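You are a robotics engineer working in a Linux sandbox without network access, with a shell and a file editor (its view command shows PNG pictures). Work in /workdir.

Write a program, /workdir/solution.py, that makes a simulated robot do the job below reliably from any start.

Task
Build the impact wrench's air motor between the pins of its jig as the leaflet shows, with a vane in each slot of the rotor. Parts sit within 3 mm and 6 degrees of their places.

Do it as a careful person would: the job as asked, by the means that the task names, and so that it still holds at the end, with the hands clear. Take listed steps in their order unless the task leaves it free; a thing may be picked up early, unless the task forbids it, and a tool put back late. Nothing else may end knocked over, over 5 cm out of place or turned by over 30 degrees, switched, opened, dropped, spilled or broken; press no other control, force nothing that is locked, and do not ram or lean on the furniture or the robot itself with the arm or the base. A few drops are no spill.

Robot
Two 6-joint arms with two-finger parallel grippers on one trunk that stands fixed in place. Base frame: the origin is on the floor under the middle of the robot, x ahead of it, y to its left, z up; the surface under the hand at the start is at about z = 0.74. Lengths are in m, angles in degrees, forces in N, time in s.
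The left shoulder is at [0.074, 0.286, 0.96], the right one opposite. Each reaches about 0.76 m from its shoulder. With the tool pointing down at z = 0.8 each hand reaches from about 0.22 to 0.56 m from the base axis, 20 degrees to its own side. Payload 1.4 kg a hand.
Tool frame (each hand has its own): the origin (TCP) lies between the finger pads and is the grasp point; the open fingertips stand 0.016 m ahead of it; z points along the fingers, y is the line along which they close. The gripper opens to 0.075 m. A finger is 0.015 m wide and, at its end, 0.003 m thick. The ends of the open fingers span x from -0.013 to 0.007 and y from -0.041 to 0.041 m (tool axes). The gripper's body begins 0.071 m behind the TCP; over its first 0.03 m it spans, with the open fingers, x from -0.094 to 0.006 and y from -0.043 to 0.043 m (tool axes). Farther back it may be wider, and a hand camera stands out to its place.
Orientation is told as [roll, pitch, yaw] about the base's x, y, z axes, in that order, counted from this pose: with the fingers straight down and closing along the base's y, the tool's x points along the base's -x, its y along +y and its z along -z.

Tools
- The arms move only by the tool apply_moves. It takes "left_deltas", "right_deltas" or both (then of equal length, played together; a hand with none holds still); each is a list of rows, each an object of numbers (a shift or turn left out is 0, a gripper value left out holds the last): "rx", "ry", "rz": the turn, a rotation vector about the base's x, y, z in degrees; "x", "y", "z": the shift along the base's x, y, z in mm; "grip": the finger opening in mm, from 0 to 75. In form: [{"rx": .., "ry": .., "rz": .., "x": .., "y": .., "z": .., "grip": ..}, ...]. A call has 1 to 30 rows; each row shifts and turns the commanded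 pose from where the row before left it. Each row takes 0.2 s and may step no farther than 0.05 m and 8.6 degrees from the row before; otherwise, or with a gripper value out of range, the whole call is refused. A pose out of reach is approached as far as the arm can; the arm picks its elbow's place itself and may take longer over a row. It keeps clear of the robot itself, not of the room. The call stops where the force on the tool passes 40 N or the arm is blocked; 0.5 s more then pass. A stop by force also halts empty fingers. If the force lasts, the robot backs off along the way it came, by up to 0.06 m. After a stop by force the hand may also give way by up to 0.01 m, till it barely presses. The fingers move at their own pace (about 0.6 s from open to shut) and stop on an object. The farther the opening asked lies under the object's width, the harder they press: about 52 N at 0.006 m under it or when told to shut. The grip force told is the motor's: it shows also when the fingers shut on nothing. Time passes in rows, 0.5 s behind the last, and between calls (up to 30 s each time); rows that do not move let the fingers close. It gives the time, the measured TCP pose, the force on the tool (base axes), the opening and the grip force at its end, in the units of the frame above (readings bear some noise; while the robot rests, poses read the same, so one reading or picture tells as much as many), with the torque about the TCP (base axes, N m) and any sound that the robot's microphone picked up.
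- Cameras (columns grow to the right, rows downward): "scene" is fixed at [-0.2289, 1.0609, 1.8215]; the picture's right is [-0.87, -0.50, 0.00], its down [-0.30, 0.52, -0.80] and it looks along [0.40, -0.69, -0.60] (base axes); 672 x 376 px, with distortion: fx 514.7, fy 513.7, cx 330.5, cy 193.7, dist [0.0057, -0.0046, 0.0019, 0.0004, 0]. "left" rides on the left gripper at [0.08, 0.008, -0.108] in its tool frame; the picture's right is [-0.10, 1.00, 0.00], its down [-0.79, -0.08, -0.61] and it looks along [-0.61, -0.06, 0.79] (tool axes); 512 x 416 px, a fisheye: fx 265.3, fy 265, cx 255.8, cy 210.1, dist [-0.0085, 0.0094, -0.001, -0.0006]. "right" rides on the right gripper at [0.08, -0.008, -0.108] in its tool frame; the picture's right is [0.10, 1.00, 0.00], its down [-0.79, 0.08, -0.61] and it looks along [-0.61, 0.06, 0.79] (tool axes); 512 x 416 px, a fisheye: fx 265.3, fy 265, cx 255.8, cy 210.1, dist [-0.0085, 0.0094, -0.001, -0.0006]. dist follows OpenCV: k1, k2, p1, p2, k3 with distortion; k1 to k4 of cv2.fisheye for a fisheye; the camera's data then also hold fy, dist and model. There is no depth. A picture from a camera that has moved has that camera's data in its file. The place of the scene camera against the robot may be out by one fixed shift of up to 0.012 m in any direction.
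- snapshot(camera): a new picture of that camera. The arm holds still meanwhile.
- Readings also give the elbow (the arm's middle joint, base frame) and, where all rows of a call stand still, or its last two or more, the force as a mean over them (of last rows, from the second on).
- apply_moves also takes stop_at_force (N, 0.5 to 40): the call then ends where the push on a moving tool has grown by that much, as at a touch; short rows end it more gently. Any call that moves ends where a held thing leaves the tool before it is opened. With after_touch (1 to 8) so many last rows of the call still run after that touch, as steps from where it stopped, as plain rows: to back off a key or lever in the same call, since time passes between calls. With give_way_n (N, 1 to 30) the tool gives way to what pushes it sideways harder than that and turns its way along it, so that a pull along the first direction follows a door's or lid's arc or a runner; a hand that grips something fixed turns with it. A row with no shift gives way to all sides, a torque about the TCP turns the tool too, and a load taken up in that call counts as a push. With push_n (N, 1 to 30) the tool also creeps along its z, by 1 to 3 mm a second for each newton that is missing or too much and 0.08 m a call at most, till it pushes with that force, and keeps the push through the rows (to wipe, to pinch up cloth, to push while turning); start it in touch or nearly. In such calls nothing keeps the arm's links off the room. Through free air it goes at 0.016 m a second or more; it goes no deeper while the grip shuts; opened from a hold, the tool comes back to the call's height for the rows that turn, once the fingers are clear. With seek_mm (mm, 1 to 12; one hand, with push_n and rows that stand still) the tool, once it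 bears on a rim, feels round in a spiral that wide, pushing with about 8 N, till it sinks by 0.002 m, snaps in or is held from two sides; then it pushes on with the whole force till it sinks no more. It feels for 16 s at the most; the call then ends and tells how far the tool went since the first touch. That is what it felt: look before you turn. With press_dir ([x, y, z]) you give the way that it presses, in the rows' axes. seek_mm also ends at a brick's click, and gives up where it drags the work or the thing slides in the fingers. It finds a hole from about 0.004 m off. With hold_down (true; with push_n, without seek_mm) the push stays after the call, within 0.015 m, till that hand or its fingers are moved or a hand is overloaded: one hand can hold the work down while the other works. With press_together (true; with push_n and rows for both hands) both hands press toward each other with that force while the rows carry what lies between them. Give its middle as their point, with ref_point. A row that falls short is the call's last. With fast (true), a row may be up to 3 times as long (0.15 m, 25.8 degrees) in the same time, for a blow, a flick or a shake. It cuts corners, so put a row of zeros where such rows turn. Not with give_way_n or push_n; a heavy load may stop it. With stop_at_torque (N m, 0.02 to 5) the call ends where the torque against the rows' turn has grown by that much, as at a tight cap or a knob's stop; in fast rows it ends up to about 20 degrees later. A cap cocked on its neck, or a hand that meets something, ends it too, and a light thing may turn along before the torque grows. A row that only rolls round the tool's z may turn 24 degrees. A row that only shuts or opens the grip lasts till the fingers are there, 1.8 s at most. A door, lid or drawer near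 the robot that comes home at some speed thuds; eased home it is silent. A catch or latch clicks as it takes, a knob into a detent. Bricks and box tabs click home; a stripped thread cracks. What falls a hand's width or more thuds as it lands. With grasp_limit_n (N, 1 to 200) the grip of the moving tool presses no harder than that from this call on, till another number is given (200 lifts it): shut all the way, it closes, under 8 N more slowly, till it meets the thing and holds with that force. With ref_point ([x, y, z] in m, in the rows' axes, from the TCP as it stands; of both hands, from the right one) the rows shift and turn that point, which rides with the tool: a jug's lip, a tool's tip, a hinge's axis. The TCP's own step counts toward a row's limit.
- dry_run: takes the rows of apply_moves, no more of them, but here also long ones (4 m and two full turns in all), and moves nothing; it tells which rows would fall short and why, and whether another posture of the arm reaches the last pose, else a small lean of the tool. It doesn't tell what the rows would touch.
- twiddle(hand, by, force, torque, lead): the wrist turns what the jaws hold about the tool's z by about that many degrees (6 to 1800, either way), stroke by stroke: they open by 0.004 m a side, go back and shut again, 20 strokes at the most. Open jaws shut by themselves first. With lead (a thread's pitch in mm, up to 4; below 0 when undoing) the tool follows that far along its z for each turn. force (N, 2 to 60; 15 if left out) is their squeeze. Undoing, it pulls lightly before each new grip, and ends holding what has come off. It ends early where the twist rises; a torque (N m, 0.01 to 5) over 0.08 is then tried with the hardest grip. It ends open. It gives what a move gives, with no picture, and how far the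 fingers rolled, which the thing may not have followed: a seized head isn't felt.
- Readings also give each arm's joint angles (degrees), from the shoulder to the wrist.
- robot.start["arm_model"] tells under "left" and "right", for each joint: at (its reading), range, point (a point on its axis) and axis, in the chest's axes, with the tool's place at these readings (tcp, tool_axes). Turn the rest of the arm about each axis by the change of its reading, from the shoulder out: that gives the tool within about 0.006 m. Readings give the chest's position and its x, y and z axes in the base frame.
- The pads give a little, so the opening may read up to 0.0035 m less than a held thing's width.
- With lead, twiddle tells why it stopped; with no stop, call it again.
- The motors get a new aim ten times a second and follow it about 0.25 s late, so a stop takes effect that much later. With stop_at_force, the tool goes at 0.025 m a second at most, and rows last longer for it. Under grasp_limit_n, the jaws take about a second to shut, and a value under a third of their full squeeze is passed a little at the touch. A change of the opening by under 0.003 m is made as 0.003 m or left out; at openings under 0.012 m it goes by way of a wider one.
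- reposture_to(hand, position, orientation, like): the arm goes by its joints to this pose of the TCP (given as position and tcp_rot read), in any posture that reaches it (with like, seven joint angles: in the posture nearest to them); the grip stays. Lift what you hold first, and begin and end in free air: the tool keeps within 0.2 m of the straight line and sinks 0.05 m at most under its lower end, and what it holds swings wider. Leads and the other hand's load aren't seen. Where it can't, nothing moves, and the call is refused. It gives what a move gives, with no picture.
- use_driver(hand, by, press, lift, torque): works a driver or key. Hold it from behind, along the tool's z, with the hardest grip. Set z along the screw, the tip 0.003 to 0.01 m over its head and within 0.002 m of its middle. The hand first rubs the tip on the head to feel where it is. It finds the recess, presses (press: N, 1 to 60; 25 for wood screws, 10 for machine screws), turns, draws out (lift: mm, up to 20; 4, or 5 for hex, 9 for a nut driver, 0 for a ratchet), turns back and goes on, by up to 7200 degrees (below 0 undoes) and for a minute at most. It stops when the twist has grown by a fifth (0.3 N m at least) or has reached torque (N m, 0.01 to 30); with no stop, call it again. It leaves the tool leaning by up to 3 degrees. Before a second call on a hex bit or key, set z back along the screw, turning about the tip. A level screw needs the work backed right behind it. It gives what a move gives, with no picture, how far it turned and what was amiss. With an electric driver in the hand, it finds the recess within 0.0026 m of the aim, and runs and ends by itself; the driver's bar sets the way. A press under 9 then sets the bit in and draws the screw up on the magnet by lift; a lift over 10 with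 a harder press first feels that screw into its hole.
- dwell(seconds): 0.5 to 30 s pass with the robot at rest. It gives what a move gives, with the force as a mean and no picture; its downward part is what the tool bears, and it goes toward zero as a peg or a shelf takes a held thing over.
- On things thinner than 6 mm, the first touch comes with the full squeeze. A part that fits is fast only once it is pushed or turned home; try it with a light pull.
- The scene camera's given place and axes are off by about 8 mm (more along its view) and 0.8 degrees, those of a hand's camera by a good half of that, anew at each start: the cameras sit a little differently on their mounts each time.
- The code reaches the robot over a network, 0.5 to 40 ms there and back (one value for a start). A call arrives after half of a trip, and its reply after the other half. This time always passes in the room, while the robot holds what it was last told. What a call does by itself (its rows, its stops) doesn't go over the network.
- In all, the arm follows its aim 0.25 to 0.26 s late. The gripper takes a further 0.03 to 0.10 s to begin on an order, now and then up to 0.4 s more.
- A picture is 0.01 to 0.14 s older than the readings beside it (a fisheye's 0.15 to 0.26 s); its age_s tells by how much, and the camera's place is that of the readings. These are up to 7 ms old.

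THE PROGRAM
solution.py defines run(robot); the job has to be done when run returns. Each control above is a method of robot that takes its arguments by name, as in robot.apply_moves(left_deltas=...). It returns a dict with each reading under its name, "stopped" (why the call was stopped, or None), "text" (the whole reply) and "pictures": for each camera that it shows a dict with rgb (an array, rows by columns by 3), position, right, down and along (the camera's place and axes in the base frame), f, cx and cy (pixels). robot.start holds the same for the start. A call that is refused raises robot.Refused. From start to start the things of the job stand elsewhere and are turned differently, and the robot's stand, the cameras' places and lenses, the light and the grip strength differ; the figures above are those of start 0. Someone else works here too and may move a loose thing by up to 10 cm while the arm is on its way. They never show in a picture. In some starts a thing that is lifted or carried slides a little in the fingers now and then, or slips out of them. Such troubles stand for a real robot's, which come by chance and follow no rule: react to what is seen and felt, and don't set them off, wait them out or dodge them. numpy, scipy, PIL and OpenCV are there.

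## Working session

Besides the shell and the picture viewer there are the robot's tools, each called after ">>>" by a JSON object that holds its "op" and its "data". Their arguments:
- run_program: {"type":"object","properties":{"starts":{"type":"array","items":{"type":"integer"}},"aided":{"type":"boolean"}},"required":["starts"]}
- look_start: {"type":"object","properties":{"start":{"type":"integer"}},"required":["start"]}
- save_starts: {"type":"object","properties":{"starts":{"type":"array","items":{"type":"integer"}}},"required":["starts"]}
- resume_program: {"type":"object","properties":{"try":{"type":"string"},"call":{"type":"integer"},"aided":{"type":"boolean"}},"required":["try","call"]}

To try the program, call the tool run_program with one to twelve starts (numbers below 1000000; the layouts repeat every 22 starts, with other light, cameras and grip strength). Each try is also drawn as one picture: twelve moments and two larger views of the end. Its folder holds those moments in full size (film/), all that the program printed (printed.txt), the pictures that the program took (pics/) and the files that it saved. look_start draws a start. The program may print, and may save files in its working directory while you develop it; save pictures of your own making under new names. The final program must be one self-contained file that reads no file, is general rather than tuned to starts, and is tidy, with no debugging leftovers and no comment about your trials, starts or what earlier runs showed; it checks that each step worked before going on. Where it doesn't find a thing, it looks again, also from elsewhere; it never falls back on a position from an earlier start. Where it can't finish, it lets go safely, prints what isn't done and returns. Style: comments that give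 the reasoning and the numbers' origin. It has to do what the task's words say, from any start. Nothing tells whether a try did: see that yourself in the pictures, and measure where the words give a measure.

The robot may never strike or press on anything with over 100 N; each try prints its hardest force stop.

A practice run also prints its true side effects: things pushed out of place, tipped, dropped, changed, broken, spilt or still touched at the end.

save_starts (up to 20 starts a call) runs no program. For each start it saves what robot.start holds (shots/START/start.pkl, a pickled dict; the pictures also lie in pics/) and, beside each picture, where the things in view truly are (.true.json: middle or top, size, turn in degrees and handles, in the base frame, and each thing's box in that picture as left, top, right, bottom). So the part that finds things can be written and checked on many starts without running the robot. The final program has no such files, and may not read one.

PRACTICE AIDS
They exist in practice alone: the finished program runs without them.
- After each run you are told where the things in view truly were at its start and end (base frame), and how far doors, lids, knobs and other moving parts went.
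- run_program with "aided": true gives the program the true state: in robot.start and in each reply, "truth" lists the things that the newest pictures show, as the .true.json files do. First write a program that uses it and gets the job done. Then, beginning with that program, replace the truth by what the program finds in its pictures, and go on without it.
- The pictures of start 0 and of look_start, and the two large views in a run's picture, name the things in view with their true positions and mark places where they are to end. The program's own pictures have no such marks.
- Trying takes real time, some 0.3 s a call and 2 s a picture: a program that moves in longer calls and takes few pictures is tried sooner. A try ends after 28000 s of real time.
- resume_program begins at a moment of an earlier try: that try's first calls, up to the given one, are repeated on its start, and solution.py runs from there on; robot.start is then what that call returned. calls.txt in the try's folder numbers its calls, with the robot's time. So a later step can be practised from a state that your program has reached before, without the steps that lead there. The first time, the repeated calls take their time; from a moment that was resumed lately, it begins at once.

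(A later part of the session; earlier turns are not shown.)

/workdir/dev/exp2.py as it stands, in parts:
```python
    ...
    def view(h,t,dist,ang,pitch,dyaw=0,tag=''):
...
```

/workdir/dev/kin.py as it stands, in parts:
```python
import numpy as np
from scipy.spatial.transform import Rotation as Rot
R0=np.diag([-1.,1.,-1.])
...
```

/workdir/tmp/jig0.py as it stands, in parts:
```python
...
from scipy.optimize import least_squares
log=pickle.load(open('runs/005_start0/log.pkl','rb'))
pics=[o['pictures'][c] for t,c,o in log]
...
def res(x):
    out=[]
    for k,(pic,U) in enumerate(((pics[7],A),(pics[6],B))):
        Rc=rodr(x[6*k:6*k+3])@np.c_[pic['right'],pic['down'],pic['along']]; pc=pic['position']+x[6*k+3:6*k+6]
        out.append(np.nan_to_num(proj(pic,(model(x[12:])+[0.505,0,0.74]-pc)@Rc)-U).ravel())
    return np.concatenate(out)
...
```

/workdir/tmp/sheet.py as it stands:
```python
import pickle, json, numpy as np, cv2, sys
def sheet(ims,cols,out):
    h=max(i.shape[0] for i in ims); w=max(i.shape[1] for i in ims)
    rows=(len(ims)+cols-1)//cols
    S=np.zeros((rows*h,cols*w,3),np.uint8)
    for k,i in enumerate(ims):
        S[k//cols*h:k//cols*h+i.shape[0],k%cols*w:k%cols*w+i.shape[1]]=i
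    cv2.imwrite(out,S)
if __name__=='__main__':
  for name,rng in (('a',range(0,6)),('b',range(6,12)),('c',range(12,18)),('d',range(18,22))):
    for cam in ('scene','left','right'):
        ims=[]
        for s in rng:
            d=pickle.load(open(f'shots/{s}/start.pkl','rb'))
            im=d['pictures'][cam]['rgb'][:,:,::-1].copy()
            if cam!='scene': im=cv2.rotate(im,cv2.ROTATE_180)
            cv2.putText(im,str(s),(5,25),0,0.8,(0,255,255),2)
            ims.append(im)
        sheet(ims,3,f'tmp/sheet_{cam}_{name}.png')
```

>>> {"op": "run_program", "data": {"starts": [0,22,44], "aided": true}}

```text
start 0: the program ran to its end; ended at 137 s after 177 calls; force stops 0; side effects: none; picture: runs/006_start0/film.png
truly, at the start (base frame, m): black end plate middle [0.399, 0.132, 0.746], turned -38.0 degrees; motor cylinder middle [0.384, -0.029, 0.76], turned -17.0 degrees; slotted rotor middle [0.511, -0.147, 0.783], turned -91.0 degrees; bronze end plate middle [0.528, 0.141, 0.746], turned -145.0 degrees; fibre vane middle [0.401, -0.111, 0.764], turned -91.0 degrees; fibre vane middle [0.446, -0.111, 0.764], turned -91.0 degrees; fibre vane middle [0.4, -0.146, 0.764], turned -91.0 degrees; fibre vane middle [0.445, -0.146, 0.764], turned -91.0 degrees; fibre vane middle [0.4, -0.181, 0.764], turned -91.0 degrees; fibre vane middle [0.445, -0.181, 0.764], turned -91.0 degrees; chisel grease pot middle [0.346, -0.337, 0.76], turned -90.0 degrees; spare motor brush middle [0.421, -0.377, 0.754], turned -90.0 degrees; vane rack middle [0.463, -0.147, 0.749], turned -91.0 degrees; red pot lid middle [0.348, -0.428, 0.745], turned 90.0 degrees; spare motor brush middle [0.421, -0.437, 0.754], turned -90.0 degrees; care kit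 tray middle [0.181, -0.432, 0.752], turned -90.0 degrees
truly, at the end (base frame, m): black end plate middle [0.399, 0.132, 0.746], turned -38.0 degrees; motor cylinder middle [0.384, -0.029, 0.76], turned -17.0 degrees; slotted rotor middle [0.511, -0.147, 0.783], turned -91.0 degrees; bronze end plate middle [0.528, 0.141, 0.746], turned -145.0 degrees; fibre vane middle [0.401, -0.111, 0.764], turned -91.0 degrees; fibre vane middle [0.446, -0.111, 0.764], turned -91.0 degrees; fibre vane middle [0.4, -0.146, 0.764], turned -91.0 degrees; fibre vane middle [0.445, -0.146, 0.764], turned -91.0 degrees; fibre vane middle [0.4, -0.181, 0.764], turned -91.0 degrees; fibre vane middle [0.445, -0.181, 0.764], turned -91.0 degrees; vane rack middle [0.463, -0.147, 0.749], turned -91.0 degrees; chisel grease pot middle [0.346, -0.337, 0.76], turned -90.0 degrees; spare motor brush middle [0.421, -0.377, 0.754], turned -90.0 degrees; red pot lid middle [0.348, -0.428, 0.745], turned 90.0 degrees; steel planet gear middle [0.366, 0.354, 0.746], turned -90.0 degrees; care kit tray middle [0.181, -0.432, 0.752], turned -90.0 degrees
 -20, -30] -> [0.4178, 0.0995, 0.9498] [0.0, -19.8, -29.9] F [-5.0, 1.0, -1.8] w 0.075 None t 97.2 []
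left cmd [0.4722 0.014  0.8273] [0, -25, -33.8] -> [0.4712, 0.0144, 0.8281] [-0.1, -25.0, -33.8] F [-4.9, 4.7, 0.2] w 0.075 None t 98.5 []
left cmd [0.4722 0.014  0.8273] [0, -25, -33.8] -> [0.4708, 0.0141, 0.8278] [-0.1, -24.9, -33.8] F [-0.2, 0.2, 1.1] w 0.05 None t 100.5 []
left cmd [0.4722 0.014  0.8273] [0, -25, -33.8] -> [0.4707, 0.0143, 0.8276] [-0.1, -24.9, -33.8] F [0.6, 0.6, 1.0] w 0.025 None t 102.5 []
left cmd [0.4722 0.014  0.8273] [0, -25, -33.8] -> [0.4718, 0.0144, 0.8272] [-0.1, -24.9, -33.8] F [0.6, 0.3, -0.2] w 0.01 None t 104.5 []
left cmd [0.4722 0.014  0.8273] [0, -25, -33.8] -> [0.4718, 0.0144, 0.8272] [-0.1, -25.0, -33.7] F [-0.5, 0.1, 1.3] w 0.0 None t 106.6 []
left cmd [0.4722 0.014  0.8273] [0, -25, -33.8] -> [0.4703, 0.0129, 0.8274] [-0.7, -24.9, -33.6] F [-1.3, 0.4, 0.6] w 0.075 None t 109.0 []
skip [0.47098383 0.00139665 0.82732789] [0, -25, -8.8]
skip [0.47858843 0.02491149 0.82732789] [0, -25, -58.8]
skip [0.45741999 0.02387769 0.81758452] [0, -40, -33.8]
left cmd [ 0.5085 -0.0103  0.8536] [0, -18, -33.8] -> [0.5067, -0.0101, 0.8517] [-0.3, -17.9, -33.7] F [-1.7, 0.0, -1.7] w 0.075 None t 111.2 []
left cmd [0.4603 0.022  0.9203] [0, -25, -33.8] -> [0.4584, 0.0227, 0.9182] [-0.3, -24.7, -33.7] F [5.2, -3.4, 0.0] w 0.075 None t 113.4 []
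left cmd [ 0.4587 -0.0075  0.9203] [0, -25, 6.2] -> [0.4581, -0.0082, 0.92] [-0.5, -25.1, 6.1] F [3.6, -3.8, 1.1] w 0.075 None t 116.0 []
left cmd [0.4805 0.0435 0.9203] [0, -25, -73.8] -> [0.4803, 0.0434, 0.9201] [0.1, -25.1, -73.7] F [-6.3, 2.9, -2.0] w 0.075 None t 119.9 []
skip [0.46151597 0.00197143 0.8227942 ] [12, -28, -33.8]
skip [0.47813092 0.02959794 0.8257314 ] [-12, -28, -33.8]
left cmd [0.4823 0.0072 0.9172] [0, -35, -33.8] -> [0.482, 0.0065, 0.9156] [-0.4, -34.8, -33.7] F [4.2, -2.7, 1.2] w 0.075 None t 122.7 []
skip [0.47217957 0.01399702 0.82732789] [0, -25, -33.8]
left cmd [0.33 0.16 0.95] [0, -45, -90] -> [0.3302, 0.1596, 0.9486] [0.1, -44.7, -89.9] F [3.9, -0.2, 0.8] w 0.075 None t 125.9 []
right cmd [ 0.33 -0.08  0.93] [0, 0, 0] -> [0.3293, -0.0793, 0.9298] [0.2, -0.3, -0.1] F [2.4, 2.0, 1.1] w 0.0306 None t 128.2 []
right cmd [ 0.33 -0.16  0.95] [0, -45, 90] -> [0.3298, -0.1601, 0.9503] [-0.1, -44.9, 89.9] F [-2.8, 0.1, -1.0] w 0.075 None t 132.5 []
left cmd [0.33 0.08 0.93] [0, 0, 0] -> [0.3301, 0.0792, 0.9304] [-0.2, 0.1, -0.1] F [2.6, -1.1, -0.8] w 0.0298 None t 135.6 []

start 22: the program ran to its end; ended at 136 s after 177 calls; force stops 0; side effects: none; picture: runs/006_start22/film.png
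truly, at the start (base frame, m): black end plate middle [0.399, 0.132, 0.746], turned -38.0 degrees; motor cylinder middle [0.384, -0.029, 0.76], turned -17.0 degrees; slotted rotor middle [0.511, -0.147, 0.783], turned -91.0 degrees; bronze end plate middle [0.528, 0.141, 0.746], turned -145.0 degrees; fibre vane middle [0.401, -0.111, 0.764], turned -91.0 degrees; fibre vane middle [0.446, -0.111, 0.764], turned -91.0 degrees; fibre vane middle [0.4, -0.146, 0.764], turned -91.0 degrees; fibre vane middle [0.445, -0.146, 0.764], turned -91.0 degrees; fibre vane middle [0.4, -0.181, 0.764], turned -91.0 degrees; fibre vane middle [0.445, -0.181, 0.764], turned -91.0 degrees; chisel grease pot middle [0.346, -0.337, 0.76], turned -90.0 degrees; vane rack middle [0.463, -0.146, 0.749], turned -91.0 degrees; spare motor brush middle [0.421, -0.377, 0.754], turned -90.0 degrees; care kit tray middle [0.181, -0.432, 0.752], turned -90.0 degrees; red pot lid middle [0.348, -0.427, 0.745], turned 90.0 degrees; spare motor brush middle [0.421, -0.437, 0.754], turned -90.0 degrees
truly, at the end (base frame, m): black end plate middle [0.399, 0.132, 0.746], turned -38.0 degrees; motor cylinder middle [0.384, -0.029, 0.76], turned -17.0 degrees; slotted rotor middle [0.511, -0.147, 0.783], turned -91.0 degrees; bronze end plate middle [0.528, 0.141, 0.746], turned -145.0 degrees; fibre vane middle [0.401, -0.111, 0.764], turned -91.0 degrees; fibre vane middle [0.446, -0.111, 0.764], turned -91.0 degrees; fibre vane middle [0.4, -0.146, 0.764], turned -91.0 degrees; fibre vane middle [0.445, -0.146, 0.764], turned -91.0 degrees; fibre vane middle [0.4, -0.181, 0.764], turned -91.0 degrees; fibre vane middle [0.445, -0.181, 0.764], turned -91.0 degrees; vane rack middle [0.463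, -0.146, 0.749], turned -91.0 degrees; chisel grease pot middle [0.346, -0.337, 0.76], turned -90.0 degrees; spare motor brush middle [0.421, -0.377, 0.754], turned -90.0 degrees; red pot lid middle [0.348, -0.427, 0.745], turned 90.0 degrees; care kit tray middle [0.181, -0.432, 0.752], turned -90.0 degrees; spare motor brush middle [0.421, -0.437, 0.754], turned -90.0 degrees
-> [0.4201, 0.0987, 0.9486] [-0.3, -20.0, -29.8] F [-5.2, 3.0, -2.1] w 0.075 None t 96.1 []
left cmd [0.4722 0.014  0.8273] [0, -25, -33.8] -> [0.4726, 0.0144, 0.8282] [-0.1, -25.0, -33.9] F [-4.5, 3.5, 0.2] w 0.075 None t 97.4 []
left cmd [0.4722 0.014  0.8273] [0, -25, -33.8] -> [0.4742, 0.0157, 0.8278] [0.5, -24.9, -34.1] F [-0.8, 1.4, -0.5] w 0.0499 None t 99.4 []
left cmd [0.4722 0.014  0.8273] [0, -25, -33.8] -> [0.4797, 0.0238, 0.8277] [2.6, -25.2, -33.8] F [5.4, 2.5, -0.3] w 0.0254 None t 101.4 []
left cmd [0.4722 0.014  0.8273] [0, -25, -33.8] -> [0.4731, 0.0167, 0.8271] [0.8, -24.8, -34.2] F [-0.6, 0.1, -0.1] w 0.0105 None t 103.4 []
left cmd [0.4722 0.014  0.8273] [0, -25, -33.8] -> [0.4736, 0.0143, 0.828] [0.1, -25.1, -34.0] F [-1.5, 1.0, -0.2] w 0.0 None t 105.4 []
left cmd [0.4722 0.014  0.8273] [0, -25, -33.8] -> [0.4659, 0.0056, 0.8287] [-2.8, -24.8, -33.6] F [-4.6, -1.5, 1.8] w 0.0741 None t 107.6 []
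skip [0.47098383 0.00139665 0.82732789] [0, -25, -8.8]
skip [0.47858843 0.02491149 0.82732789] [0, -25, -58.8]
skip [0.45741999 0.02387769 0.81758452] [0, -40, -33.8]
left cmd [ 0.5085 -0.0103  0.8536] [0, -18, -33.8] -> [0.5084, -0.0124, 0.8531] [-0.4, -18.0, -33.7] F [5.9, -4.4, -0.3] w 0.0747 None t 110.0 []
left cmd [0.4603 0.022  0.9203] [0, -25, -33.8] -> [0.46, 0.0217, 0.9196] [0.0, -24.6, -33.9] F [6.9, -3.9, 1.1] w 0.0747 None t 112.3 []
left cmd [ 0.4587 -0.0075  0.9203] [0, -25, 6.2] -> [0.4597, -0.0086, 0.9211] [-0.5, -25.1, 6.2] F [0.0, 0.9, 0.2] w 0.0747 None t 114.9 []
left cmd [0.4805 0.0435 0.9203] [0, -25, -73.8] -> [0.4818, 0.0429, 0.9219] [0.0, -25.1, -73.9] F [-5.6, 1.5, -0.9] w 0.0747 None t 118.7 []
skip [0.46151597 0.00197143 0.8227942 ] [12, -28, -33.8]
skip [0.47813092 0.02959794 0.8257314 ] [-12, -28, -33.8]
left cmd [0.4823 0.0072 0.9172] [0, -35, -33.8] -> [0.4833, 0.006, 0.9174] [-0.2, -35.1, -33.9] F [-5.6, 3.6, -1.3] w 0.0747 None t 121.7 []
skip [0.47217957 0.01399702 0.82732789] [0, -25, -33.8]
left cmd [0.33 0.16 0.95] [0, -45, -90] -> [0.3318, 0.159, 0.9497] [0.1, -44.9, -89.8] F [1.7, -0.4, 0.0] w 0.0747 None t 124.9 []
right cmd [ 0.33 -0.08  0.93] [0, 0, 0] -> [0.3297, -0.0793, 0.9298] [0.3, -0.1, 0.1] F [-4.3, -3.9, -1.4] w 0.0298 None t 127.2 []
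right cmd [ 0.33 -0.16  0.95] [0, -45, 90] -> [0.3298, -0.1605, 0.9499] [-0.4, -45.1, 90.1] F [-3.9, 1.4, -1.2] w 0.0747 None t 131.4 []
left cmd [0.33 0.08 0.93] [0, 0, 0] -> [0.3309, 0.0777, 0.9311] [-0.2, 0.1, 0.0] F [5.7, -3.0, 0.1] w 0.0298 None t 134.8 []

start 44: the program ran to its end; ended at 135 s after 177 calls; force stops 0; side effects: none; picture: runs/006_start44/film.png
truly, at the start (base frame, m): black end plate middle [0.399, 0.132, 0.746], turned -38.0 degrees; motor cylinder middle [0.384, -0.029, 0.76], turned -17.0 degrees; slotted rotor middle [0.511, -0.147, 0.783], turned -91.0 degrees; bronze end plate middle [0.528, 0.141, 0.746], turned -145.0 degrees; fibre vane middle [0.401, -0.111, 0.764], turned -91.0 degrees; fibre vane middle [0.446, -0.111, 0.764], turned -91.0 degrees; fibre vane middle [0.4, -0.146, 0.764], turned -91.0 degrees; fibre vane middle [0.445, -0.146, 0.764], turned -91.0 degrees; fibre vane middle [0.4, -0.181, 0.764], turned -91.0 degrees; fibre vane middle [0.445, -0.181, 0.764], turned -91.0 degrees; steel planet gear middle [0.366, 0.406, 0.746], turned -90.0 degrees; steel planet gear middle [0.366, 0.458, 0.746], turned -90.0 degrees; steel planet gear middle [0.366, 0.354, 0.746], turned -90.0 degrees; steel planet gear middle [0.366, 0.51, 0.746], turned -90.0 degrees; chisel grease pot middle [0.346, -0.337, 0.76], turned -90.0 degrees; bronze planet gear middle [0.421, 0.453, 0.745], turned -90.0 degrees
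truly, at the end (base frame, m): black end plate middle [0.399, 0.132, 0.746], turned -38.0 degrees; motor cylinder middle [0.384, -0.029, 0.76], turned -17.0 degrees; slotted rotor middle [0.511, -0.147, 0.783], turned -91.0 degrees; bronze end plate middle [0.528, 0.141, 0.746], turned -145.0 degrees; fibre vane middle [0.401, -0.111, 0.764], turned -91.0 degrees; fibre vane middle [0.446, -0.111, 0.764], turned -91.0 degrees; fibre vane middle [0.4, -0.146, 0.764], turned -91.0 degrees; fibre vane middle [0.445, -0.146, 0.764], turned -91.0 degrees; fibre vane middle [0.4, -0.181, 0.764], turned -91.0 degrees; fibre vane middle [0.445, -0.181, 0.764], turned -91.0 degrees; vane rack middle [0.463, -0.147, 0.749], turned -91.0 degrees; chisel grease pot middle [0.346, -0.337, 0.76], turned -90.0 degrees; spare motor brush middle [0.421, -0.377, 0.754], turned -90.0 degrees; red pot lid middle [0.348, -0.428, 0.745], turned 90.0 degrees; steel planet gear middle [0.366, 0.354, 0.746], turned -90.0 degrees; care kit tray middle [0.181, -0.432, 0.752], turned -90.0 degrees
> [0.4194, 0.0994, 0.9481] [-0.1, -20.1, -30.0] F [-1.2, 1.4, -1.5] w 0.0749 None t 95.7 []
left cmd [0.4722 0.014  0.8273] [0, -25, -33.8] -> [0.4663, 0.0114, 0.8269] [-0.1, -25.1, -33.8] F [-5.3, 3.9, 1.6] w 0.0749 None t 97.0 []
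left cmd [0.4722 0.014  0.8273] [0, -25, -33.8] -> [0.4672, 0.0117, 0.827] [-0.2, -25.0, -33.8] F [0.8, -0.9, -0.3] w 0.0502 None t 99.0 []
left cmd [0.4722 0.014  0.8273] [0, -25, -33.8] -> [0.4672, 0.0116, 0.827] [-0.2, -25.0, -33.8] F [0.2, 0.3, -0.4] w 0.0251 None t 101.0 []
left cmd [0.4722 0.014  0.8273] [0, -25, -33.8] -> [0.4671, 0.0116, 0.827] [-0.2, -25.0, -33.8] F [0.0, 0.1, -0.6] w 0.0099 None t 103.1 []
left cmd [0.4722 0.014  0.8273] [0, -25, -33.8] -> [0.4671, 0.0116, 0.827] [-0.2, -25.0, -33.8] F [0.7, 0.9, 0.2] w 0.0 None t 105.1 []
left cmd [0.4722 0.014  0.8273] [0, -25, -33.8] -> [0.4671, 0.0116, 0.827] [-0.2, -25.0, -33.8] F [-0.3, 0.1, -0.4] w 0.0749 None t 107.3 []
skip [0.47098383 0.00139665 0.82732789] [0, -25, -8.8]
skip [0.47858843 0.02491149 0.82732789] [0, -25, -58.8]
skip [0.45741999 0.02387769 0.81758452] [0, -40, -33.8]
left cmd [ 0.5085 -0.0103  0.8536] [0, -18, -33.8] -> [0.5055, -0.0108, 0.8517] [0.2, -18.1, -33.8] F [-6.1, 4.0, -1.5] w 0.0749 None t 109.3 []
left cmd [0.4603 0.022  0.9203] [0, -25, -33.8] -> [0.4585, 0.0244, 0.9196] [0.0, -24.8, -33.7] F [6.2, -4.8, 1.2] w 0.0749 None t 111.6 []
left cmd [ 0.4587 -0.0075  0.9203] [0, -25, 6.2] -> [0.4589, -0.0074, 0.92] [-0.5, -25.0, 6.0] F [-5.0, 4.1, -1.9] w 0.0749 None t 114.2 []
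left cmd [0.4805 0.0435 0.9203] [0, -25, -73.8] -> [0.4815, 0.0431, 0.9205] [0.0, -25.2, -73.9] F [-3.2, 2.3, -0.8] w 0.0749 None t 118.0 []
skip [0.46151597 0.00197143 0.8227942 ] [12, -28, -33.8]
skip [0.47813092 0.02959794 0.8257314 ] [-12, -28, -33.8]
left cmd [0.4823 0.0072 0.9172] [0, -35, -33.8] -> [0.4815, 0.0069, 0.9175] [-0.3, -35.0, -33.9] F [7.6, -3.2, 0.6] w 0.0749 None t 120.9 []
skip [0.47217957 0.01399702 0.82732789] [0, -25, -33.8]
left cmd [0.33 0.16 0.95] [0, -45, -90] -> [0.3292, 0.1597, 0.9523] [0.3, -44.9, -89.9] F [-0.8, 0.1, -0.7] w 0.0749 None t 124.2 []
right cmd [ 0.33 -0.08  0.93] [0, 0, 0] -> [0.3299, -0.0793, 0.9288] [0.1, 0.0, 0.2] F [-3.7, -4.1, -1.0] w 0.03 None t 126.5 []
right cmd [ 0.33 -0.16  0.95] [0, -45, 90] -> [0.3304, -0.1595, 0.9504] [-0.3, -45.0, 90.1] F [-2.8, 0.0, -0.9] w 0.0746 None t 130.8 []
left cmd [0.33 0.08 0.93] [0, 0, 0] -> [0.3316, 0.0782, 0.9297] [-0.2, 0.0, -0.4] F [-4.5, 3.7, -1.1] w 0.0304 None t 133.9 []
```

```bash
cd /workdir; ls runs
```

```text
002_start1
004_start0
005_start0
006_start0
006_start22
006_start44
```

```bash
cd /workdir; mkdir -p src; cat > src/10_geom.py <<'E'
import cv2
import numpy as np
from scipy.spatial.transform import Rotation

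# ---------------------------------------------------------------- geometry (mm, degrees)

EX, EY, EZ = np.eye(3)


def unit(v):
    return v / np.maximum(np.linalg.norm(v, axis=-1, keepdims=True), 1e-12)


def turn(vector):
    """Rotation matrix of a rotation vector in degrees."""
    return Rotation.from_rotvec(vector, degrees=True).as_matrix()


def turn_of(matrix):
    return Rotation.from_matrix(matrix).as_rotvec(degrees=True)


def turn_onto(a, b):
    """The smallest rotation that takes direction a to direction b."""
    axis = np.cross(a, b)
    return turn(unit(axis) * np.degrees(np.arctan2(np.linalg.norm(axis), a @ b)))


def heading(v):
    return np.degrees(np.arctan2(v[1], v[0]))


def level(angle):
    """The level unit vector with this heading."""
    return np.array([np.cos(np.radians(angle)), np.sin(np.radians(angle)), 0.0])


def wrap(angle, period=360.0):
    return (angle + period / 2) % period - period / 2


class Pose:
    """A rigid transform; `pose @ points` maps them from its own frame to its parent's."""

    def __init__(self, p=(0, 0, 0), R=np.eye(3)):
        self.p, self.R = np.array(p, float), np.array(R, float)

    def __matmul__(self, other):
        if isinstance(other, Pose):
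            return Pose(self.R @ other.p + self.p, self.R @ other.R)
        return np.asarray(other, float) @ self.R.T + self.p

    def inv(self):
        return Pose(-self.R.T @ self.p, self.R.T)

    def moved(self, shift=(0, 0, 0), by=(0, 0, 0)):
        """Shifted, and turned about its own origin, both along the parent's axes."""
        return Pose(self.p + shift, turn(by) @ self.R)

    def minus(self, other):
        """The shift and the turn that lead from `other` to this pose, as six numbers."""
        return np.r_[self.p - other.p, turn_of(self.R @ other.R.T)]

    @property
    def yaw(self):
        return heading((turn_onto(self.R[:, 2], EZ) @ self.R)[:, 0])

    @property
    def tilt(self):
        return np.degrees(np.arccos(np.clip(self.R[2, 2], -1, 1)))


def upright(p, yaw=0.0):
    return Pose(p, turn(EZ * yaw))

E
cat > src/20_shapes.py <<'E'

# ---------------------------------------------------------------- shapes: edges to look for, solids that hide them

class Round:
    """A solid cylinder or a tube along z, for telling what it hides."""

    def __init__(self, radius, z0, z1, centre=(0, 0), bore=0.0):
        self.radius, self.z0, self.z1, self.centre, self.bore = radius, z0, z1, np.array(centre, float), bore

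    def _span(self, start, step, radius):
        """The stretch of start + t * step that lies within this radius of the axis."""
        o, d = start[:, :2] - self.centre, step[:, :2]
        a = (d * d).sum(1) + 1e-9
        mid = -(o * d).sum(1) / a
        half = mid ** 2 - ((o * o).sum(1) - radius ** 2) / a
        half = np.where(half > 0, np.sqrt(np.abs(half)), -1.0)
        return mid - half, mid + half

    def hides(self, points, eye, grow):
        step = eye - points
        dz = np.where(np.abs(step[:, 2]) < 1e-6, 1e-6, step[:, 2])
        ta, tb = (self.z0 - grow - points[:, 2]) / dz, (self.z1 + grow - points[:, 2]) / dz
        t0, t1 = self._span(points, step, self.radius + grow)
        t0 = np.maximum(np.maximum(t0, np.minimum(ta, tb)), 0)
        t1 = np.minimum(np.minimum(t1, np.maximum(ta, tb)), 1)
        hit = t0 < t1
        if self.bore:
            b0, b1 = self._span(points, step, self.bore - grow)
            hit &= (t0 < b0) | (t1 > b1)
        return hit


class Hull:
    """The convex hull of some corners, for telling what it hides."""

    def __init__(self, corners):
        self.planes = np.unique(ConvexHull(corners).equations.round(6), axis=0)

    def hides(self, points, eye, grow):
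        outside = points @ self.planes[:, :3].T + self.planes[:, 3] - grow
        rate = (eye - points) @ self.planes[:, :3].T
        t = -outside / np.where(np.abs(rate) < 1e-9, 1e-9, rate)
        return np.where(rate < 0, t, 0).max(1).clip(0) < np.where(rate >= 0, t, 1).min(1).clip(None, 1)


def block(x0, x1, y0, y1, z0, z1):
    return Hull([(x, y, z) for x in (x0, x1) for y in (y0, y1) for z in (z0, z1)])


def line(a, b, step=2.0, margin=0.6):
    """Points along an edge and its direction there (six columns), short of the corners."""
    a, b = np.array(a, float), np.array(b, float)
    length = np.linalg.norm(b - a)
    count = max(2, int(round(length / step)))
    s = np.linspace(margin, length - margin, count)
    return np.c_[a + np.outer(s, (b - a) / length), np.tile((b - a) / length, (count, 1))]


def path(corners, step=2.0, closed=False):
    corners = list(corners) + list(corners[:1] if closed else [])
    return np.vstack([line(a, b, step) for a, b in zip(corners, corners[1:])])


def arc(radius, z, first=0.0, last=360.0, step=2.0, centre=(0, 0)):
    count = max(3, int(np.radians(last - first) * radius / step))
    a = np.radians(first + (last - first) * (np.arange(count) + 0.5) / count)
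    c, s = np.cos(a), np.sin(a)
    return np.c_[centre[0] + radius * c, centre[1] + radius * s, z + 0 * a, -s, c, 0 * a]


def flanks(radius, z0, z1, eye, step=2.0, centre=(0, 0)):
    """The two outlines of a cylinder's side as seen from `eye`."""
    to_eye = eye[:2] - centre
    distance = np.linalg.norm(to_eye)
    if distance < 1.2 * radius:
        return np.zeros((0, 6))
    spread = np.degrees(np.arccos(radius / distance))
    feet = [np.r_[centre, 0] + radius * level(heading(to_eye) + side * spread) for side in (-1, 1)]
    return np.vstack([line(foot + EZ * z0, foot + EZ * z1, step) for foot in feet])


def spun(edges, angles):
    """Copies of some edges, turned about z."""
    return np.vstack([(edges.reshape(-1, 3) @ turn(EZ * a).T).reshape(-1, 6) for a in angles])

E
sed -i 's/^from scipy.spatial.transform import Rotation/from scipy.spatial import ConvexHull\nfrom scipy.spatial.transform import Rotation/' src/10_geom.py
cat > src/30_view.py <<'E'

# ---------------------------------------------------------------- pictures

class View:
    """One picture of a hand camera (a fisheye), and the camera's pose."""

    def __init__(self, picture, pose=None):
        self.rgb = np.asarray(picture["rgb"]).astype(np.float32)
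        # The square root evens out the contrast of edges in dark and in bright places.
        self.tone = cv2.GaussianBlur(16 * np.sqrt(self.rgb + 8), (0, 0), 0.7)
        self.focal = np.array([picture["f"], picture.get("fy", picture["f"])], float)
        self.middle = np.array([picture["cx"], picture["cy"]], float)
        self.lens = np.r_[np.asarray(picture["dist"], float)[3::-1], 1.0]
        axes = np.column_stack([picture["right"], picture["down"], picture["along"]])
        self.told = Pose(1000 * np.asarray(picture["position"]), Rotation.from_matrix(axes).as_matrix())
        self.pose = pose or self.told

    def pixels(self, points):
        q = (points - self.pose.p) @ self.pose.R
        r = np.maximum(np.hypot(q[..., 0], q[..., 1]), 1e-9)
        angle = np.arctan2(r, q[..., 2])
        return q[..., :2] * (angle * np.polyval(self.lens, angle ** 2) / r)[..., None] * self.focal + self.middle

    def rays(self, pixels):
        q = (np.asarray(pixels, float) - self.middle) / self.focal
        r = np.maximum(np.linalg.norm(q, axis=-1), 1e-9)
        angle = r
        for _ in range(4):
            angle = r / np.polyval(self.lens, angle ** 2)
        return np.concatenate([q * (np.sin(angle) / r)[..., None], np.cos(angle)[..., None]], -1) @ self.pose.R.T

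    def shows(self, pixels, margin=4):
        """Inside the frame, and inside the lens's image circle (275 px across its radius)."""
        height, width = self.rgb.shape[:2]
        return ((pixels > margin).all(-1) & (pixels < np.array([width, height]) - 1 - margin).all(-1)
                & (np.linalg.norm(pixels - self.middle, axis=-1) < 272 - margin))

    def sample(self, image, pixels):
        flat = pixels.reshape(len(pixels), -1, 2).astype(np.float32)
        values = cv2.remap(image, flat, None, cv2.INTER_CUBIC, borderMode=cv2.BORDER_REPLICATE)
        return values.reshape(pixels.shape[:-1] + image.shape[2:])

    def trace(self, edges):
        """Where edges lie in the picture, and the unit vector across each."""
        at = self.pixels(edges[:, :3])
        along = unit(self.pixels(edges[:, :3] + 0.1 * edges[:, 3:]) - at)
        return at, along[:, ::-1] * [1, -1]

    def find_edges(self, at, across, reach):
        """How far across (px) the nearest clear edge lies from each place, and its contrast."""
        offsets = np.arange(-reach - 1.5, reach + 1.6, 0.5)
        grid = at[:, None] + offsets[None, :, None] * across[:, None]
        along = (across[:, ::-1] * [-1, 1])[:, None]
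        profile = sum(self.sample(self.tone, grid + s * along) for s in (-1, 0, 1)) / 3
        slope = np.linalg.norm(profile[:, 2:] - profile[:, :-2], axis=2)
        before, here, after = slope[:, :-2], slope[:, 1:-1], slope[:, 2:]
        offsets = offsets[2:-2]
        merit = np.where((here >= before) & (here > after), here / (here + 10), 0)
        merit = merit * np.exp(-0.5 * (offsets / (0.7 * reach + 0.3)) ** 2)
        best = (np.arange(len(at)), merit.argmax(1))
        bend = np.maximum(2 * here[best] - before[best] - after[best], 1e-6)
        fine = np.clip((after[best] - before[best]) / (2 * bend), -0.5, 0.5)
        return offsets[best[1]] + 0.5 * fine, np.where(merit[best] > 0, here[best], 0)


def placed(edges, pose):
    return np.c_[pose @ edges[:, :3], edges[:, 3:] @ pose.R.T]


def hidden(points, eye, things, grow):
    """Which points one of the (shape, pose) things hides from `eye`."""
    out = np.zeros(len(points), bool)
    for shape, pose in things:
        back = pose.inv()
        local, local_eye = back @ points, back @ eye
        for solid in shape.solids:
            out |= solid.hides(local, local_eye, grow)
    return out


def visible_edges(view, shape, pose, others=()):
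    """The edges of a shape (in its own frame) that the camera should see."""
    edges = shape.edges(pose.inv() @ view.pose.p)
    points = pose @ edges[:, :3]
    keep = view.shows(view.pixels(points)) & ~hidden(points, view.pose.p, [(shape, pose)], -0.3)
    # Other things are taken a little larger, so that their outlines are not mistaken for this one's.
    keep &= ~hidden(points, view.pose.p, others, 0.8)
    return edges[keep]

E
cat > dev/common.py <<'E'
import sys, glob, pickle, json, os
sys.path.insert(0,'/workdir/tmp'); sys.path.insert(0,'/workdir/dev')
from sheet import sheet
for _f in sorted(glob.glob('/workdir/src/*.py')): exec(compile(open(_f).read(),_f,'exec'))
np.set_printoptions(precision=2,suppress=True,linewidth=170)
def overlay(view,items,sc=3,crop=None,gamma=0.7,rot=True,pad=25):
    """items: list of world edge arrays"""
    pts=[view.pixels(e[:,:3]) for e in items]
    if crop is None:
        a=np.vstack(pts); lo=np.maximum(a.min(0)-pad,0).astype(int); hi=np.minimum(a.max(0)+pad,[512,416]).astype(int); crop=[*lo,*hi]
    im=(255*(view.rgb[crop[1]:crop[3],crop[0]:crop[2],::-1]/255)**gamma).astype(np.uint8)
    if sc is None or sc>20: sc=min(8,(sc or 600)/max(im.shape[:2]))
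    im=cv2.resize(im,None,fx=sc,fy=sc,interpolation=cv2.INTER_CUBIC)
    cols=[(0,0,255),(255,0,255),(255,255,0),(0,255,255),(0,255,0),(255,0,0)]
    for k,p in enumerate(pts):
        for q in p: cv2.circle(im,tuple((((q-crop[:2]+.5)*sc-.5)*16).astype(int)),14,cols[k%6],-1,cv2.LINE_AA,4)
    return cv2.rotate(im,cv2.ROTATE_180) if rot else im
E
cat > tmp/jig1.py <<'E'
exec(open('/workdir/dev/common.py').read())
from scipy.optimize import least_squares
class JigD:
    names='bx by bz sx sy sz R hz hr pr tz lx0 lx1 ly'.split()
    def __init__(s,d):
        s.d=d; bx,by,bz,sx,sy,sz,R,hz,hr,pr,tz,lx0,lx1,ly=d
        s.solids=[block(-bx,bx,-by,by,0,bz),Round(R,0,hz,bore=hr),Round(pr,0,tz,(0,25)),Round(pr,0,tz,(0,-25))]
    def edges(s,eye):
        bx,by,bz,sx,sy,sz,R,hz,hr,pr,tz,lx0,lx1,ly=s.d
        def L(a,b,n):
            a,b=np.array(a,float),np.array(b,float); t=(np.arange(n)+.5)/n
            return np.c_[a+np.outer(t,b-a),np.tile(unit(b-a),(n,1))]
        def P(c,n): return np.vstack([L(c[i],c[(i+1)%4],n) for i in range(4)])
        def A(r,z,n,c=(0,0)): return arc(r,z,step=2*np.pi*r/(n+.5),centre=c)
        E=[P([(-bx,-by,z),(bx,-by,z),(bx,by,z),(-bx,by,z)],30) for z in (0,bz)]
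        E+=[A(R,hz,60),A(R,bz,60),A(hr,hz,20),P([(lx0,-ly,bz),(lx0,ly,bz),(lx1,ly,bz),(lx1,-ly,bz)],12)]
        E+=[A(3.3,sz,8,(a*sx,b*sy)) for a in(-1,1) for b in(-1,1)]
        E+=[flanks(pr,hz+2,tz-3,eye,step=(tz-hz-5)/25,centre=(0,y)) for y in(-25,25)]
        return np.vstack(E)
log=pickle.load(open('runs/005_start0/log.pkl','rb'))
d=np.array([40,48,5,33,41,7,28,14,6,2,82,-30,-38.5,25.])
J=upright([505,0,740])
views=[View(log[k][2]['pictures']['right']) for k in (6,7)]
for v,r,t in zip(views,[(-2.6,2.4,-.6),(-2.7,2.4,-.8)],[(5.5,-6.9,-1.8),(5.5,-7.2,-2)]): v.pose=v.told.moved(t,r)
for reach in (3,2,1.5,1.5,1.2):
    obs=[]
    for v in views:
        sh=JigD(d); eye=J.inv()@v.pose.p; e=sh.edges(eye); P=J@e[:,:3]
        keep=v.shows(v.pixels(P))&~hidden(P,v.pose.p,[(sh,J)],-.3)
        at,ac=v.trace(placed(e,J)); off,c=v.find_edges(at,ac,reach); keep&=c>5
        obs.append((keep,at+off[:,None]*ac,ac,eye,v.pose))
    def res(x):
        out=[]; sh=JigD(x[:len(d)])
        for k,(v,(keep,uv,ac,eye,p0)) in enumerate(zip(views,obs)):
            y=x[len(d)+6*k:][:6]; v.pose=p0.moved(y[:3],y[3:])
            out.append(((v.pixels(J@sh.edges(eye)[:,:3])-uv)*ac).sum(1)[keep])
        return np.concatenate(out+[(x[:len(d)]-d)*.3])
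    r=least_squares(res,np.r_[d,np.zeros(6*len(views))],loss='cauchy',f_scale=.4); res(r.x); d=r.x[:len(d)]
    print(dict(zip(JigD.names,d.round(2).tolist())),np.median(np.abs(r.fun)))
sheet([overlay(v,[placed(visible_edges(v,JigD(d),J),J)],sc=3.5) for v in views],2,'tmp/a.png')
E
python3 tmp/jig1.py
```

```text
{'bx': 39.78, 'by': 48.27, 'bz': 3.36, 'sx': 33.18, 'sy': 41.43, 'sz': 5.44, 'R': 28.27, 'hz': 11.61, 'hr': 6.64, 'pr': 1.9, 'tz': 81.85, 'lx0': -30.45, 'lx1': -37.65, 'ly': 25.61} 0.23011717876175433
{'bx': 39.77, 'by': 48.27, 'bz': 3.4, 'sx': 33.2, 'sy': 41.47, 'sz': 5.3, 'R': 28.3, 'hz': 11.59, 'hr': 6.7, 'pr': 1.9, 'tz': 81.86, 'lx0': -30.49, 'lx1': -37.65, 'ly': 25.62} 0.21464949590164178
{'bx': 39.73, 'by': 48.26, 'bz': 3.47, 'sx': 33.24, 'sy': 41.45, 'sz': 5.3, 'R': 28.31, 'hz': 11.65, 'hr': 6.7, 'pr': 1.9, 'tz': 81.86, 'lx0': -30.5, 'lx1': -37.67, 'ly': 25.62} 0.20533987761223083
{'bx': 39.73, 'by': 48.26, 'bz': 3.47, 'sx': 33.24, 'sy': 41.46, 'sz': 5.36, 'R': 28.31, 'hz': 11.65, 'hr': 6.7, 'pr': 1.9, 'tz': 81.87, 'lx0': -30.5, 'lx1': -37.65, 'ly': 25.62} 0.18930618532890658
{'bx': 39.72, 'by': 48.23, 'bz': 3.5, 'sx': 33.22, 'sy': 41.45, 'sz': 5.38, 'R': 28.31, 'hz': 11.65, 'hr': 6.7, 'pr': 1.9, 'tz': 81.87, 'lx0': -30.51, 'lx1': -37.69, 'ly': 25.62} 0.1940736515181332
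```

View /workdir/tmp/a.png

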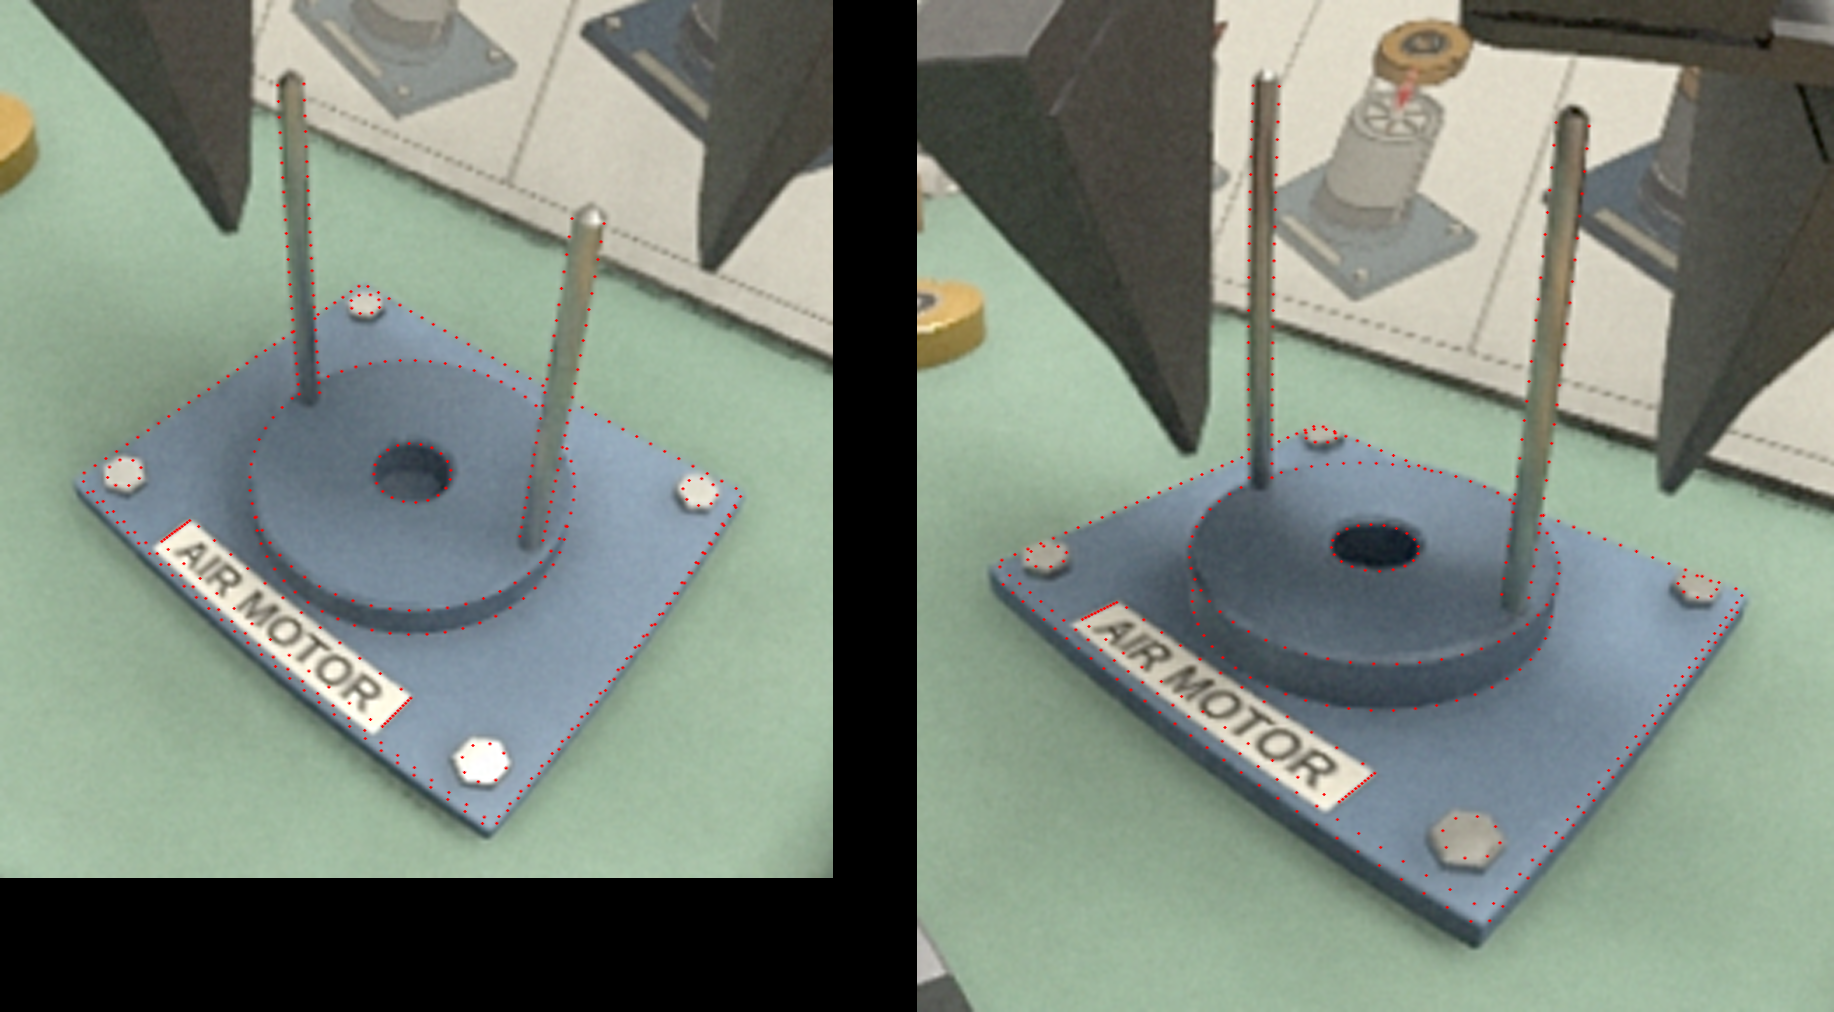

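```bash
cd /workdir; cat >> src/30_view.py <<'E'

def edge_equations(view, edges, origin, reach, contrast=4.0):
    """For edges placed in the room: how far (px) the picture wants each moved, how the six
    numbers of a move about `origin` do that, and how clear each edge is (0 to 1)."""
    at, across = view.trace(edges)
    offset, strength = view.find_edges(at, across, reach)
    points = edges[:, :3]
    slope = np.column_stack([((view.pixels(points + 0.1 * e) - at) * across).sum(1) for e in (EX, EY, EZ)]) / 0.1
    rows = np.c_[slope, np.radians(np.cross(points - origin, slope))]
    return offset, rows, strength ** 2 / (strength ** 2 + contrast ** 2)


class Fit:
    """A pose found in a picture. `score` is the share of the expected edges that were there,
    `count` how many were expected, `information` the inverse covariance that they give."""

    def __init__(self, pose, score=0.0, count=0, information=np.zeros((6, 6))):
        self.pose, self.score, self.count, self.information = pose, score, count, information


def fit(view, shape, pose, spread, others=(), reaches=(4, 3, 2, 1.5, 1.2), expected=None):
    """Moves a shape till its edges lie on the picture's.

    `spread` tells how far it may lie from `expected`: six deviations, or their covariance.
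    """
    expected = expected or pose
    spread = np.asarray(spread, float)
    prior = np.diag(spread ** -2.0) if spread.ndim == 1 else np.linalg.inv(spread)
    for reach in reaches:
        edges = placed(visible_edges(view, shape, pose, others), pose)
        if len(edges) < 8:
            return Fit(pose)
        offset, rows, clear = edge_equations(view, edges, pose.p, reach)
        pull, step = prior @ expected.minus(pose), np.zeros(6)
        for scale in (0.6, 0.4, 0.3, 0.3):
            weight = clear / (1 + ((offset - rows @ step) / (scale * reach)) ** 2) ** 2
            # Neighbouring samples err together, so each counts as if good to 1 px only.
            information = rows.T @ (rows * weight[:, None])
            step = np.linalg.solve(information + prior, rows.T @ (weight * offset) + pull)
        pose = pose.moved(step[:3], step[3:])
    score = np.mean(clear * np.exp(-0.5 * ((offset - rows @ step) / 0.6) ** 2))
    return Fit(pose, score, len(edges), information)


def slide_to_edges(view, shape, pose, radius, others=(), keep=3):
    """The best few poses among those that differ from `pose` by a shift in the picture of up to `radius` px."""
    edges = placed(visible_edges(view, shape, pose, others), pose)
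    if len(edges) < 8:
        return []
    at, across = view.trace(edges[::max(1, len(edges) // 150)])
    gx, gy = view.slopes
    steps = np.arange(-radius, radius + 1)
    u = np.clip(np.round(at[:, 0, None, None]).astype(int) + steps[None, None, :], 0, gx.shape[1] - 1)
    v = np.clip(np.round(at[:, 1, None, None]).astype(int) + steps[None, :, None], 0, gx.shape[0] - 1)
    nx, ny = (across[:, k, None, None, None].astype(np.float32) for k in (0, 1))
    su, sv = gx[v, u], gy[v, u]
    with_it, against = np.linalg.norm(su * nx + sv * ny, axis=3), np.linalg.norm(su * ny - sv * nx, axis=3)
    merit = (np.maximum(with_it - 1.5 * against, 0) / (with_it + 6)).mean(0)
    peaks = np.argwhere(merit == cv2.dilate(merit, np.ones((5, 5))))
    peaks = peaks[np.argsort(-merit[tuple(peaks.T)])[:keep]]
    middle = edges[:, :3].mean(0)
    distance = np.linalg.norm(middle - view.pose.p)
    rays = view.rays(view.pixels(middle) + steps[peaks[:, ::-1]])
    return [pose.moved(view.pose.p + distance * ray - middle) for ray in rays]

E
python3 - <<'E'
s=open('/workdir/src/30_view.py').read()
s=s.replace("        self.focal = ","        self.slopes = [cv2.Sobel(self.tone, -1, *d, scale=0.125) for d in ((1, 0), (0, 1))]\n        self.focal = ")
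open('/workdir/src/30_view.py','w').write(s)
E
cat > tmp/jig2.py <<'E'
exec(open('/workdir/tmp/jig1.py').read().split("log=pickle")[0])
import time
d=np.array([40,48,5,33,41,7,28,14,6.3,2,82,-30.2,-38.6,25.3])
J=upright([505,0,740])
obsv=[]
for run in ('005_start0','006_start0','006_start22','006_start44'):
    log=pickle.load(open(f'runs/{run}/log.pkl','rb'))
    for k,l in enumerate(log):
        if l[0] not in('jig','big'): continue
        v=View(l[2]['pictures'][l[1]]); sh=JigD(d); t=time.time()
        c=[fit(v,sh,p,[20,20,20,5,5,5]) for dz in (-8,0,8) for p in slide_to_edges(v,sh,J.moved([0,0,dz]),35,keep=2)]
        f=max(c,key=lambda f:f.score)
        print(run,k,l[1],round(f.score,2),f.count,f.pose.minus(J),round(time.time()-t,2))
        v.pose=J@f.pose.inv()@v.pose
        if f.score>.5: obsv.append(v)
pickle.dump([(v.__dict__|{'pose':(v.pose.p,v.pose.R),'told':None}) for v in obsv],open('tmp/jigviews.pkl','wb'))
sheet([overlay(v,[placed(visible_edges(v,JigD(d),J),J)],sc=400) for v in obsv[::3]],4,'tmp/a.png')
E
python3 tmp/jig2.py
```

```text
005_start0 4 left 0.4 410 [-11.27   7.55   1.88  -1.07  -0.32  -0.41] 0.35
005_start0 5 left 0.33 453 [-7.18  6.56 -3.9  -0.38  1.59  0.18] 0.25
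005_start0 6 right 0.64 458 [-0.38 14.25  7.61  2.97 -2.89  0.61] 0.31
005_start0 7 right 0.62 455 [-4.48 11.44 10.05  2.63 -2.65 -0.06] 0.28
006_start0 39 right 0.2 439 [ 10.61 -16.33   4.69  -1.54   0.14  -1.58] 0.35
006_start0 40 right 0.7 462 [-10.49  10.17  -5.06   2.32  -1.94   0.65] 0.25
006_start0 41 right 0.73 462 [ 5.59 18.42 13.72  3.95 -3.07  0.01] 0.26
006_start0 42 right 0.68 430 [-3.88 19.93 10.69  2.72 -2.17  0.47] 0.36
006_start0 43 right 0.68 428 [ 4.35 18.12 12.4   3.45 -3.68  0.71] 0.3
006_start0 50 left 0.59 444 [-10.03   7.31  14.56  -1.29  -0.26  -0.13] 0.26
006_start0 51 left 0.63 461 [-13.03   3.96  15.2   -2.15  -0.84  -0.82] 0.26
006_start0 52 left 0.61 432 [-17.    -1.06  14.    -1.24  -0.33  -0.16] 0.36
006_start0 53 left 0.53 465 [-6.36  5.08  9.03  2.28  1.71 -0.9 ] 0.26
006_start0 54 left 0.66 370 [-12.18   5.54  13.76  -1.85  -0.67  -0.41] 0.31
006_start22 39 right 0.17 418 [  9.6  -19.2   -5.02  -2.42   0.04  -1.39] 0.36
006_start22 40 right 0.67 461 [-17.63   9.98   4.9    2.46  -1.95   1.04] 0.25
006_start22 41 right 0.72 460 [-1.    9.89 22.45  3.19 -2.73  0.3 ] 0.26
006_start22 42 right 0.63 431 [-11.73  23.67  19.27   2.74  -1.89   0.88] 0.35
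006_start22 43 right 0.66 411 [-7.14 15.03 20.56  3.04 -3.01  0.93] 0.3
006_start22 50 left 0.42 423 [-12.95  10.72   5.49  -0.48   0.55   0.11] 0.26
006_start22 51 left 0.57 462 [-17.77   7.36  13.68  -0.93   2.23  -1.4 ] 0.27
006_start22 52 left 0.64 430 [-23.45  -1.65  15.1   -2.18   1.1   -1.09] 0.39
006_start22 53 left 0.66 464 [-7.51 15.46 17.99 -1.1   0.37  0.37] 0.32
006_start22 54 left 0.45 346 [-8.59  0.63 -0.15 -1.95  0.01  0.17] 0.41
006_start44 39 right 0.24 458 [23.77 -5.88 10.5  -0.19  1.76 -0.97] 0.36
006_start44 40 right 0.66 460 [-12.76  19.92  -0.13   2.55  -3.05   1.12] 0.24
006_start44 41 right 0.7 461 [-2.45 19.05 19.85  3.64 -3.36  0.28] 0.25
006_start44 42 right 0.63 433 [-4.09 27.94 16.47  2.38 -2.14  0.6 ] 0.34
006_start44 43 right 0.65 431 [-1.03 23.95 16.79  3.52 -4.21  0.82] 0.29
006_start44 50 left 0.67 459 [-1.42 -0.91  3.26 -2.18  1.59 -0.35] 0.26
006_start44 51 left 0.68 462 [-3.3  -4.32  4.97 -2.74  0.5  -0.46] 0.27
006_start44 52 left 0.69 432 [-4.41 -2.6   3.17 -2.6   0.57 -0.59] 0.35
006_start44 53 left 0.71 467 [-5.45 -6.2   6.16 -2.72  0.6  -0.3 ] 0.38
006_start44 54 left 0.72 397 [-1.72 -5.63  6.16 -2.41  0.57 -1.  ] 0.33
```

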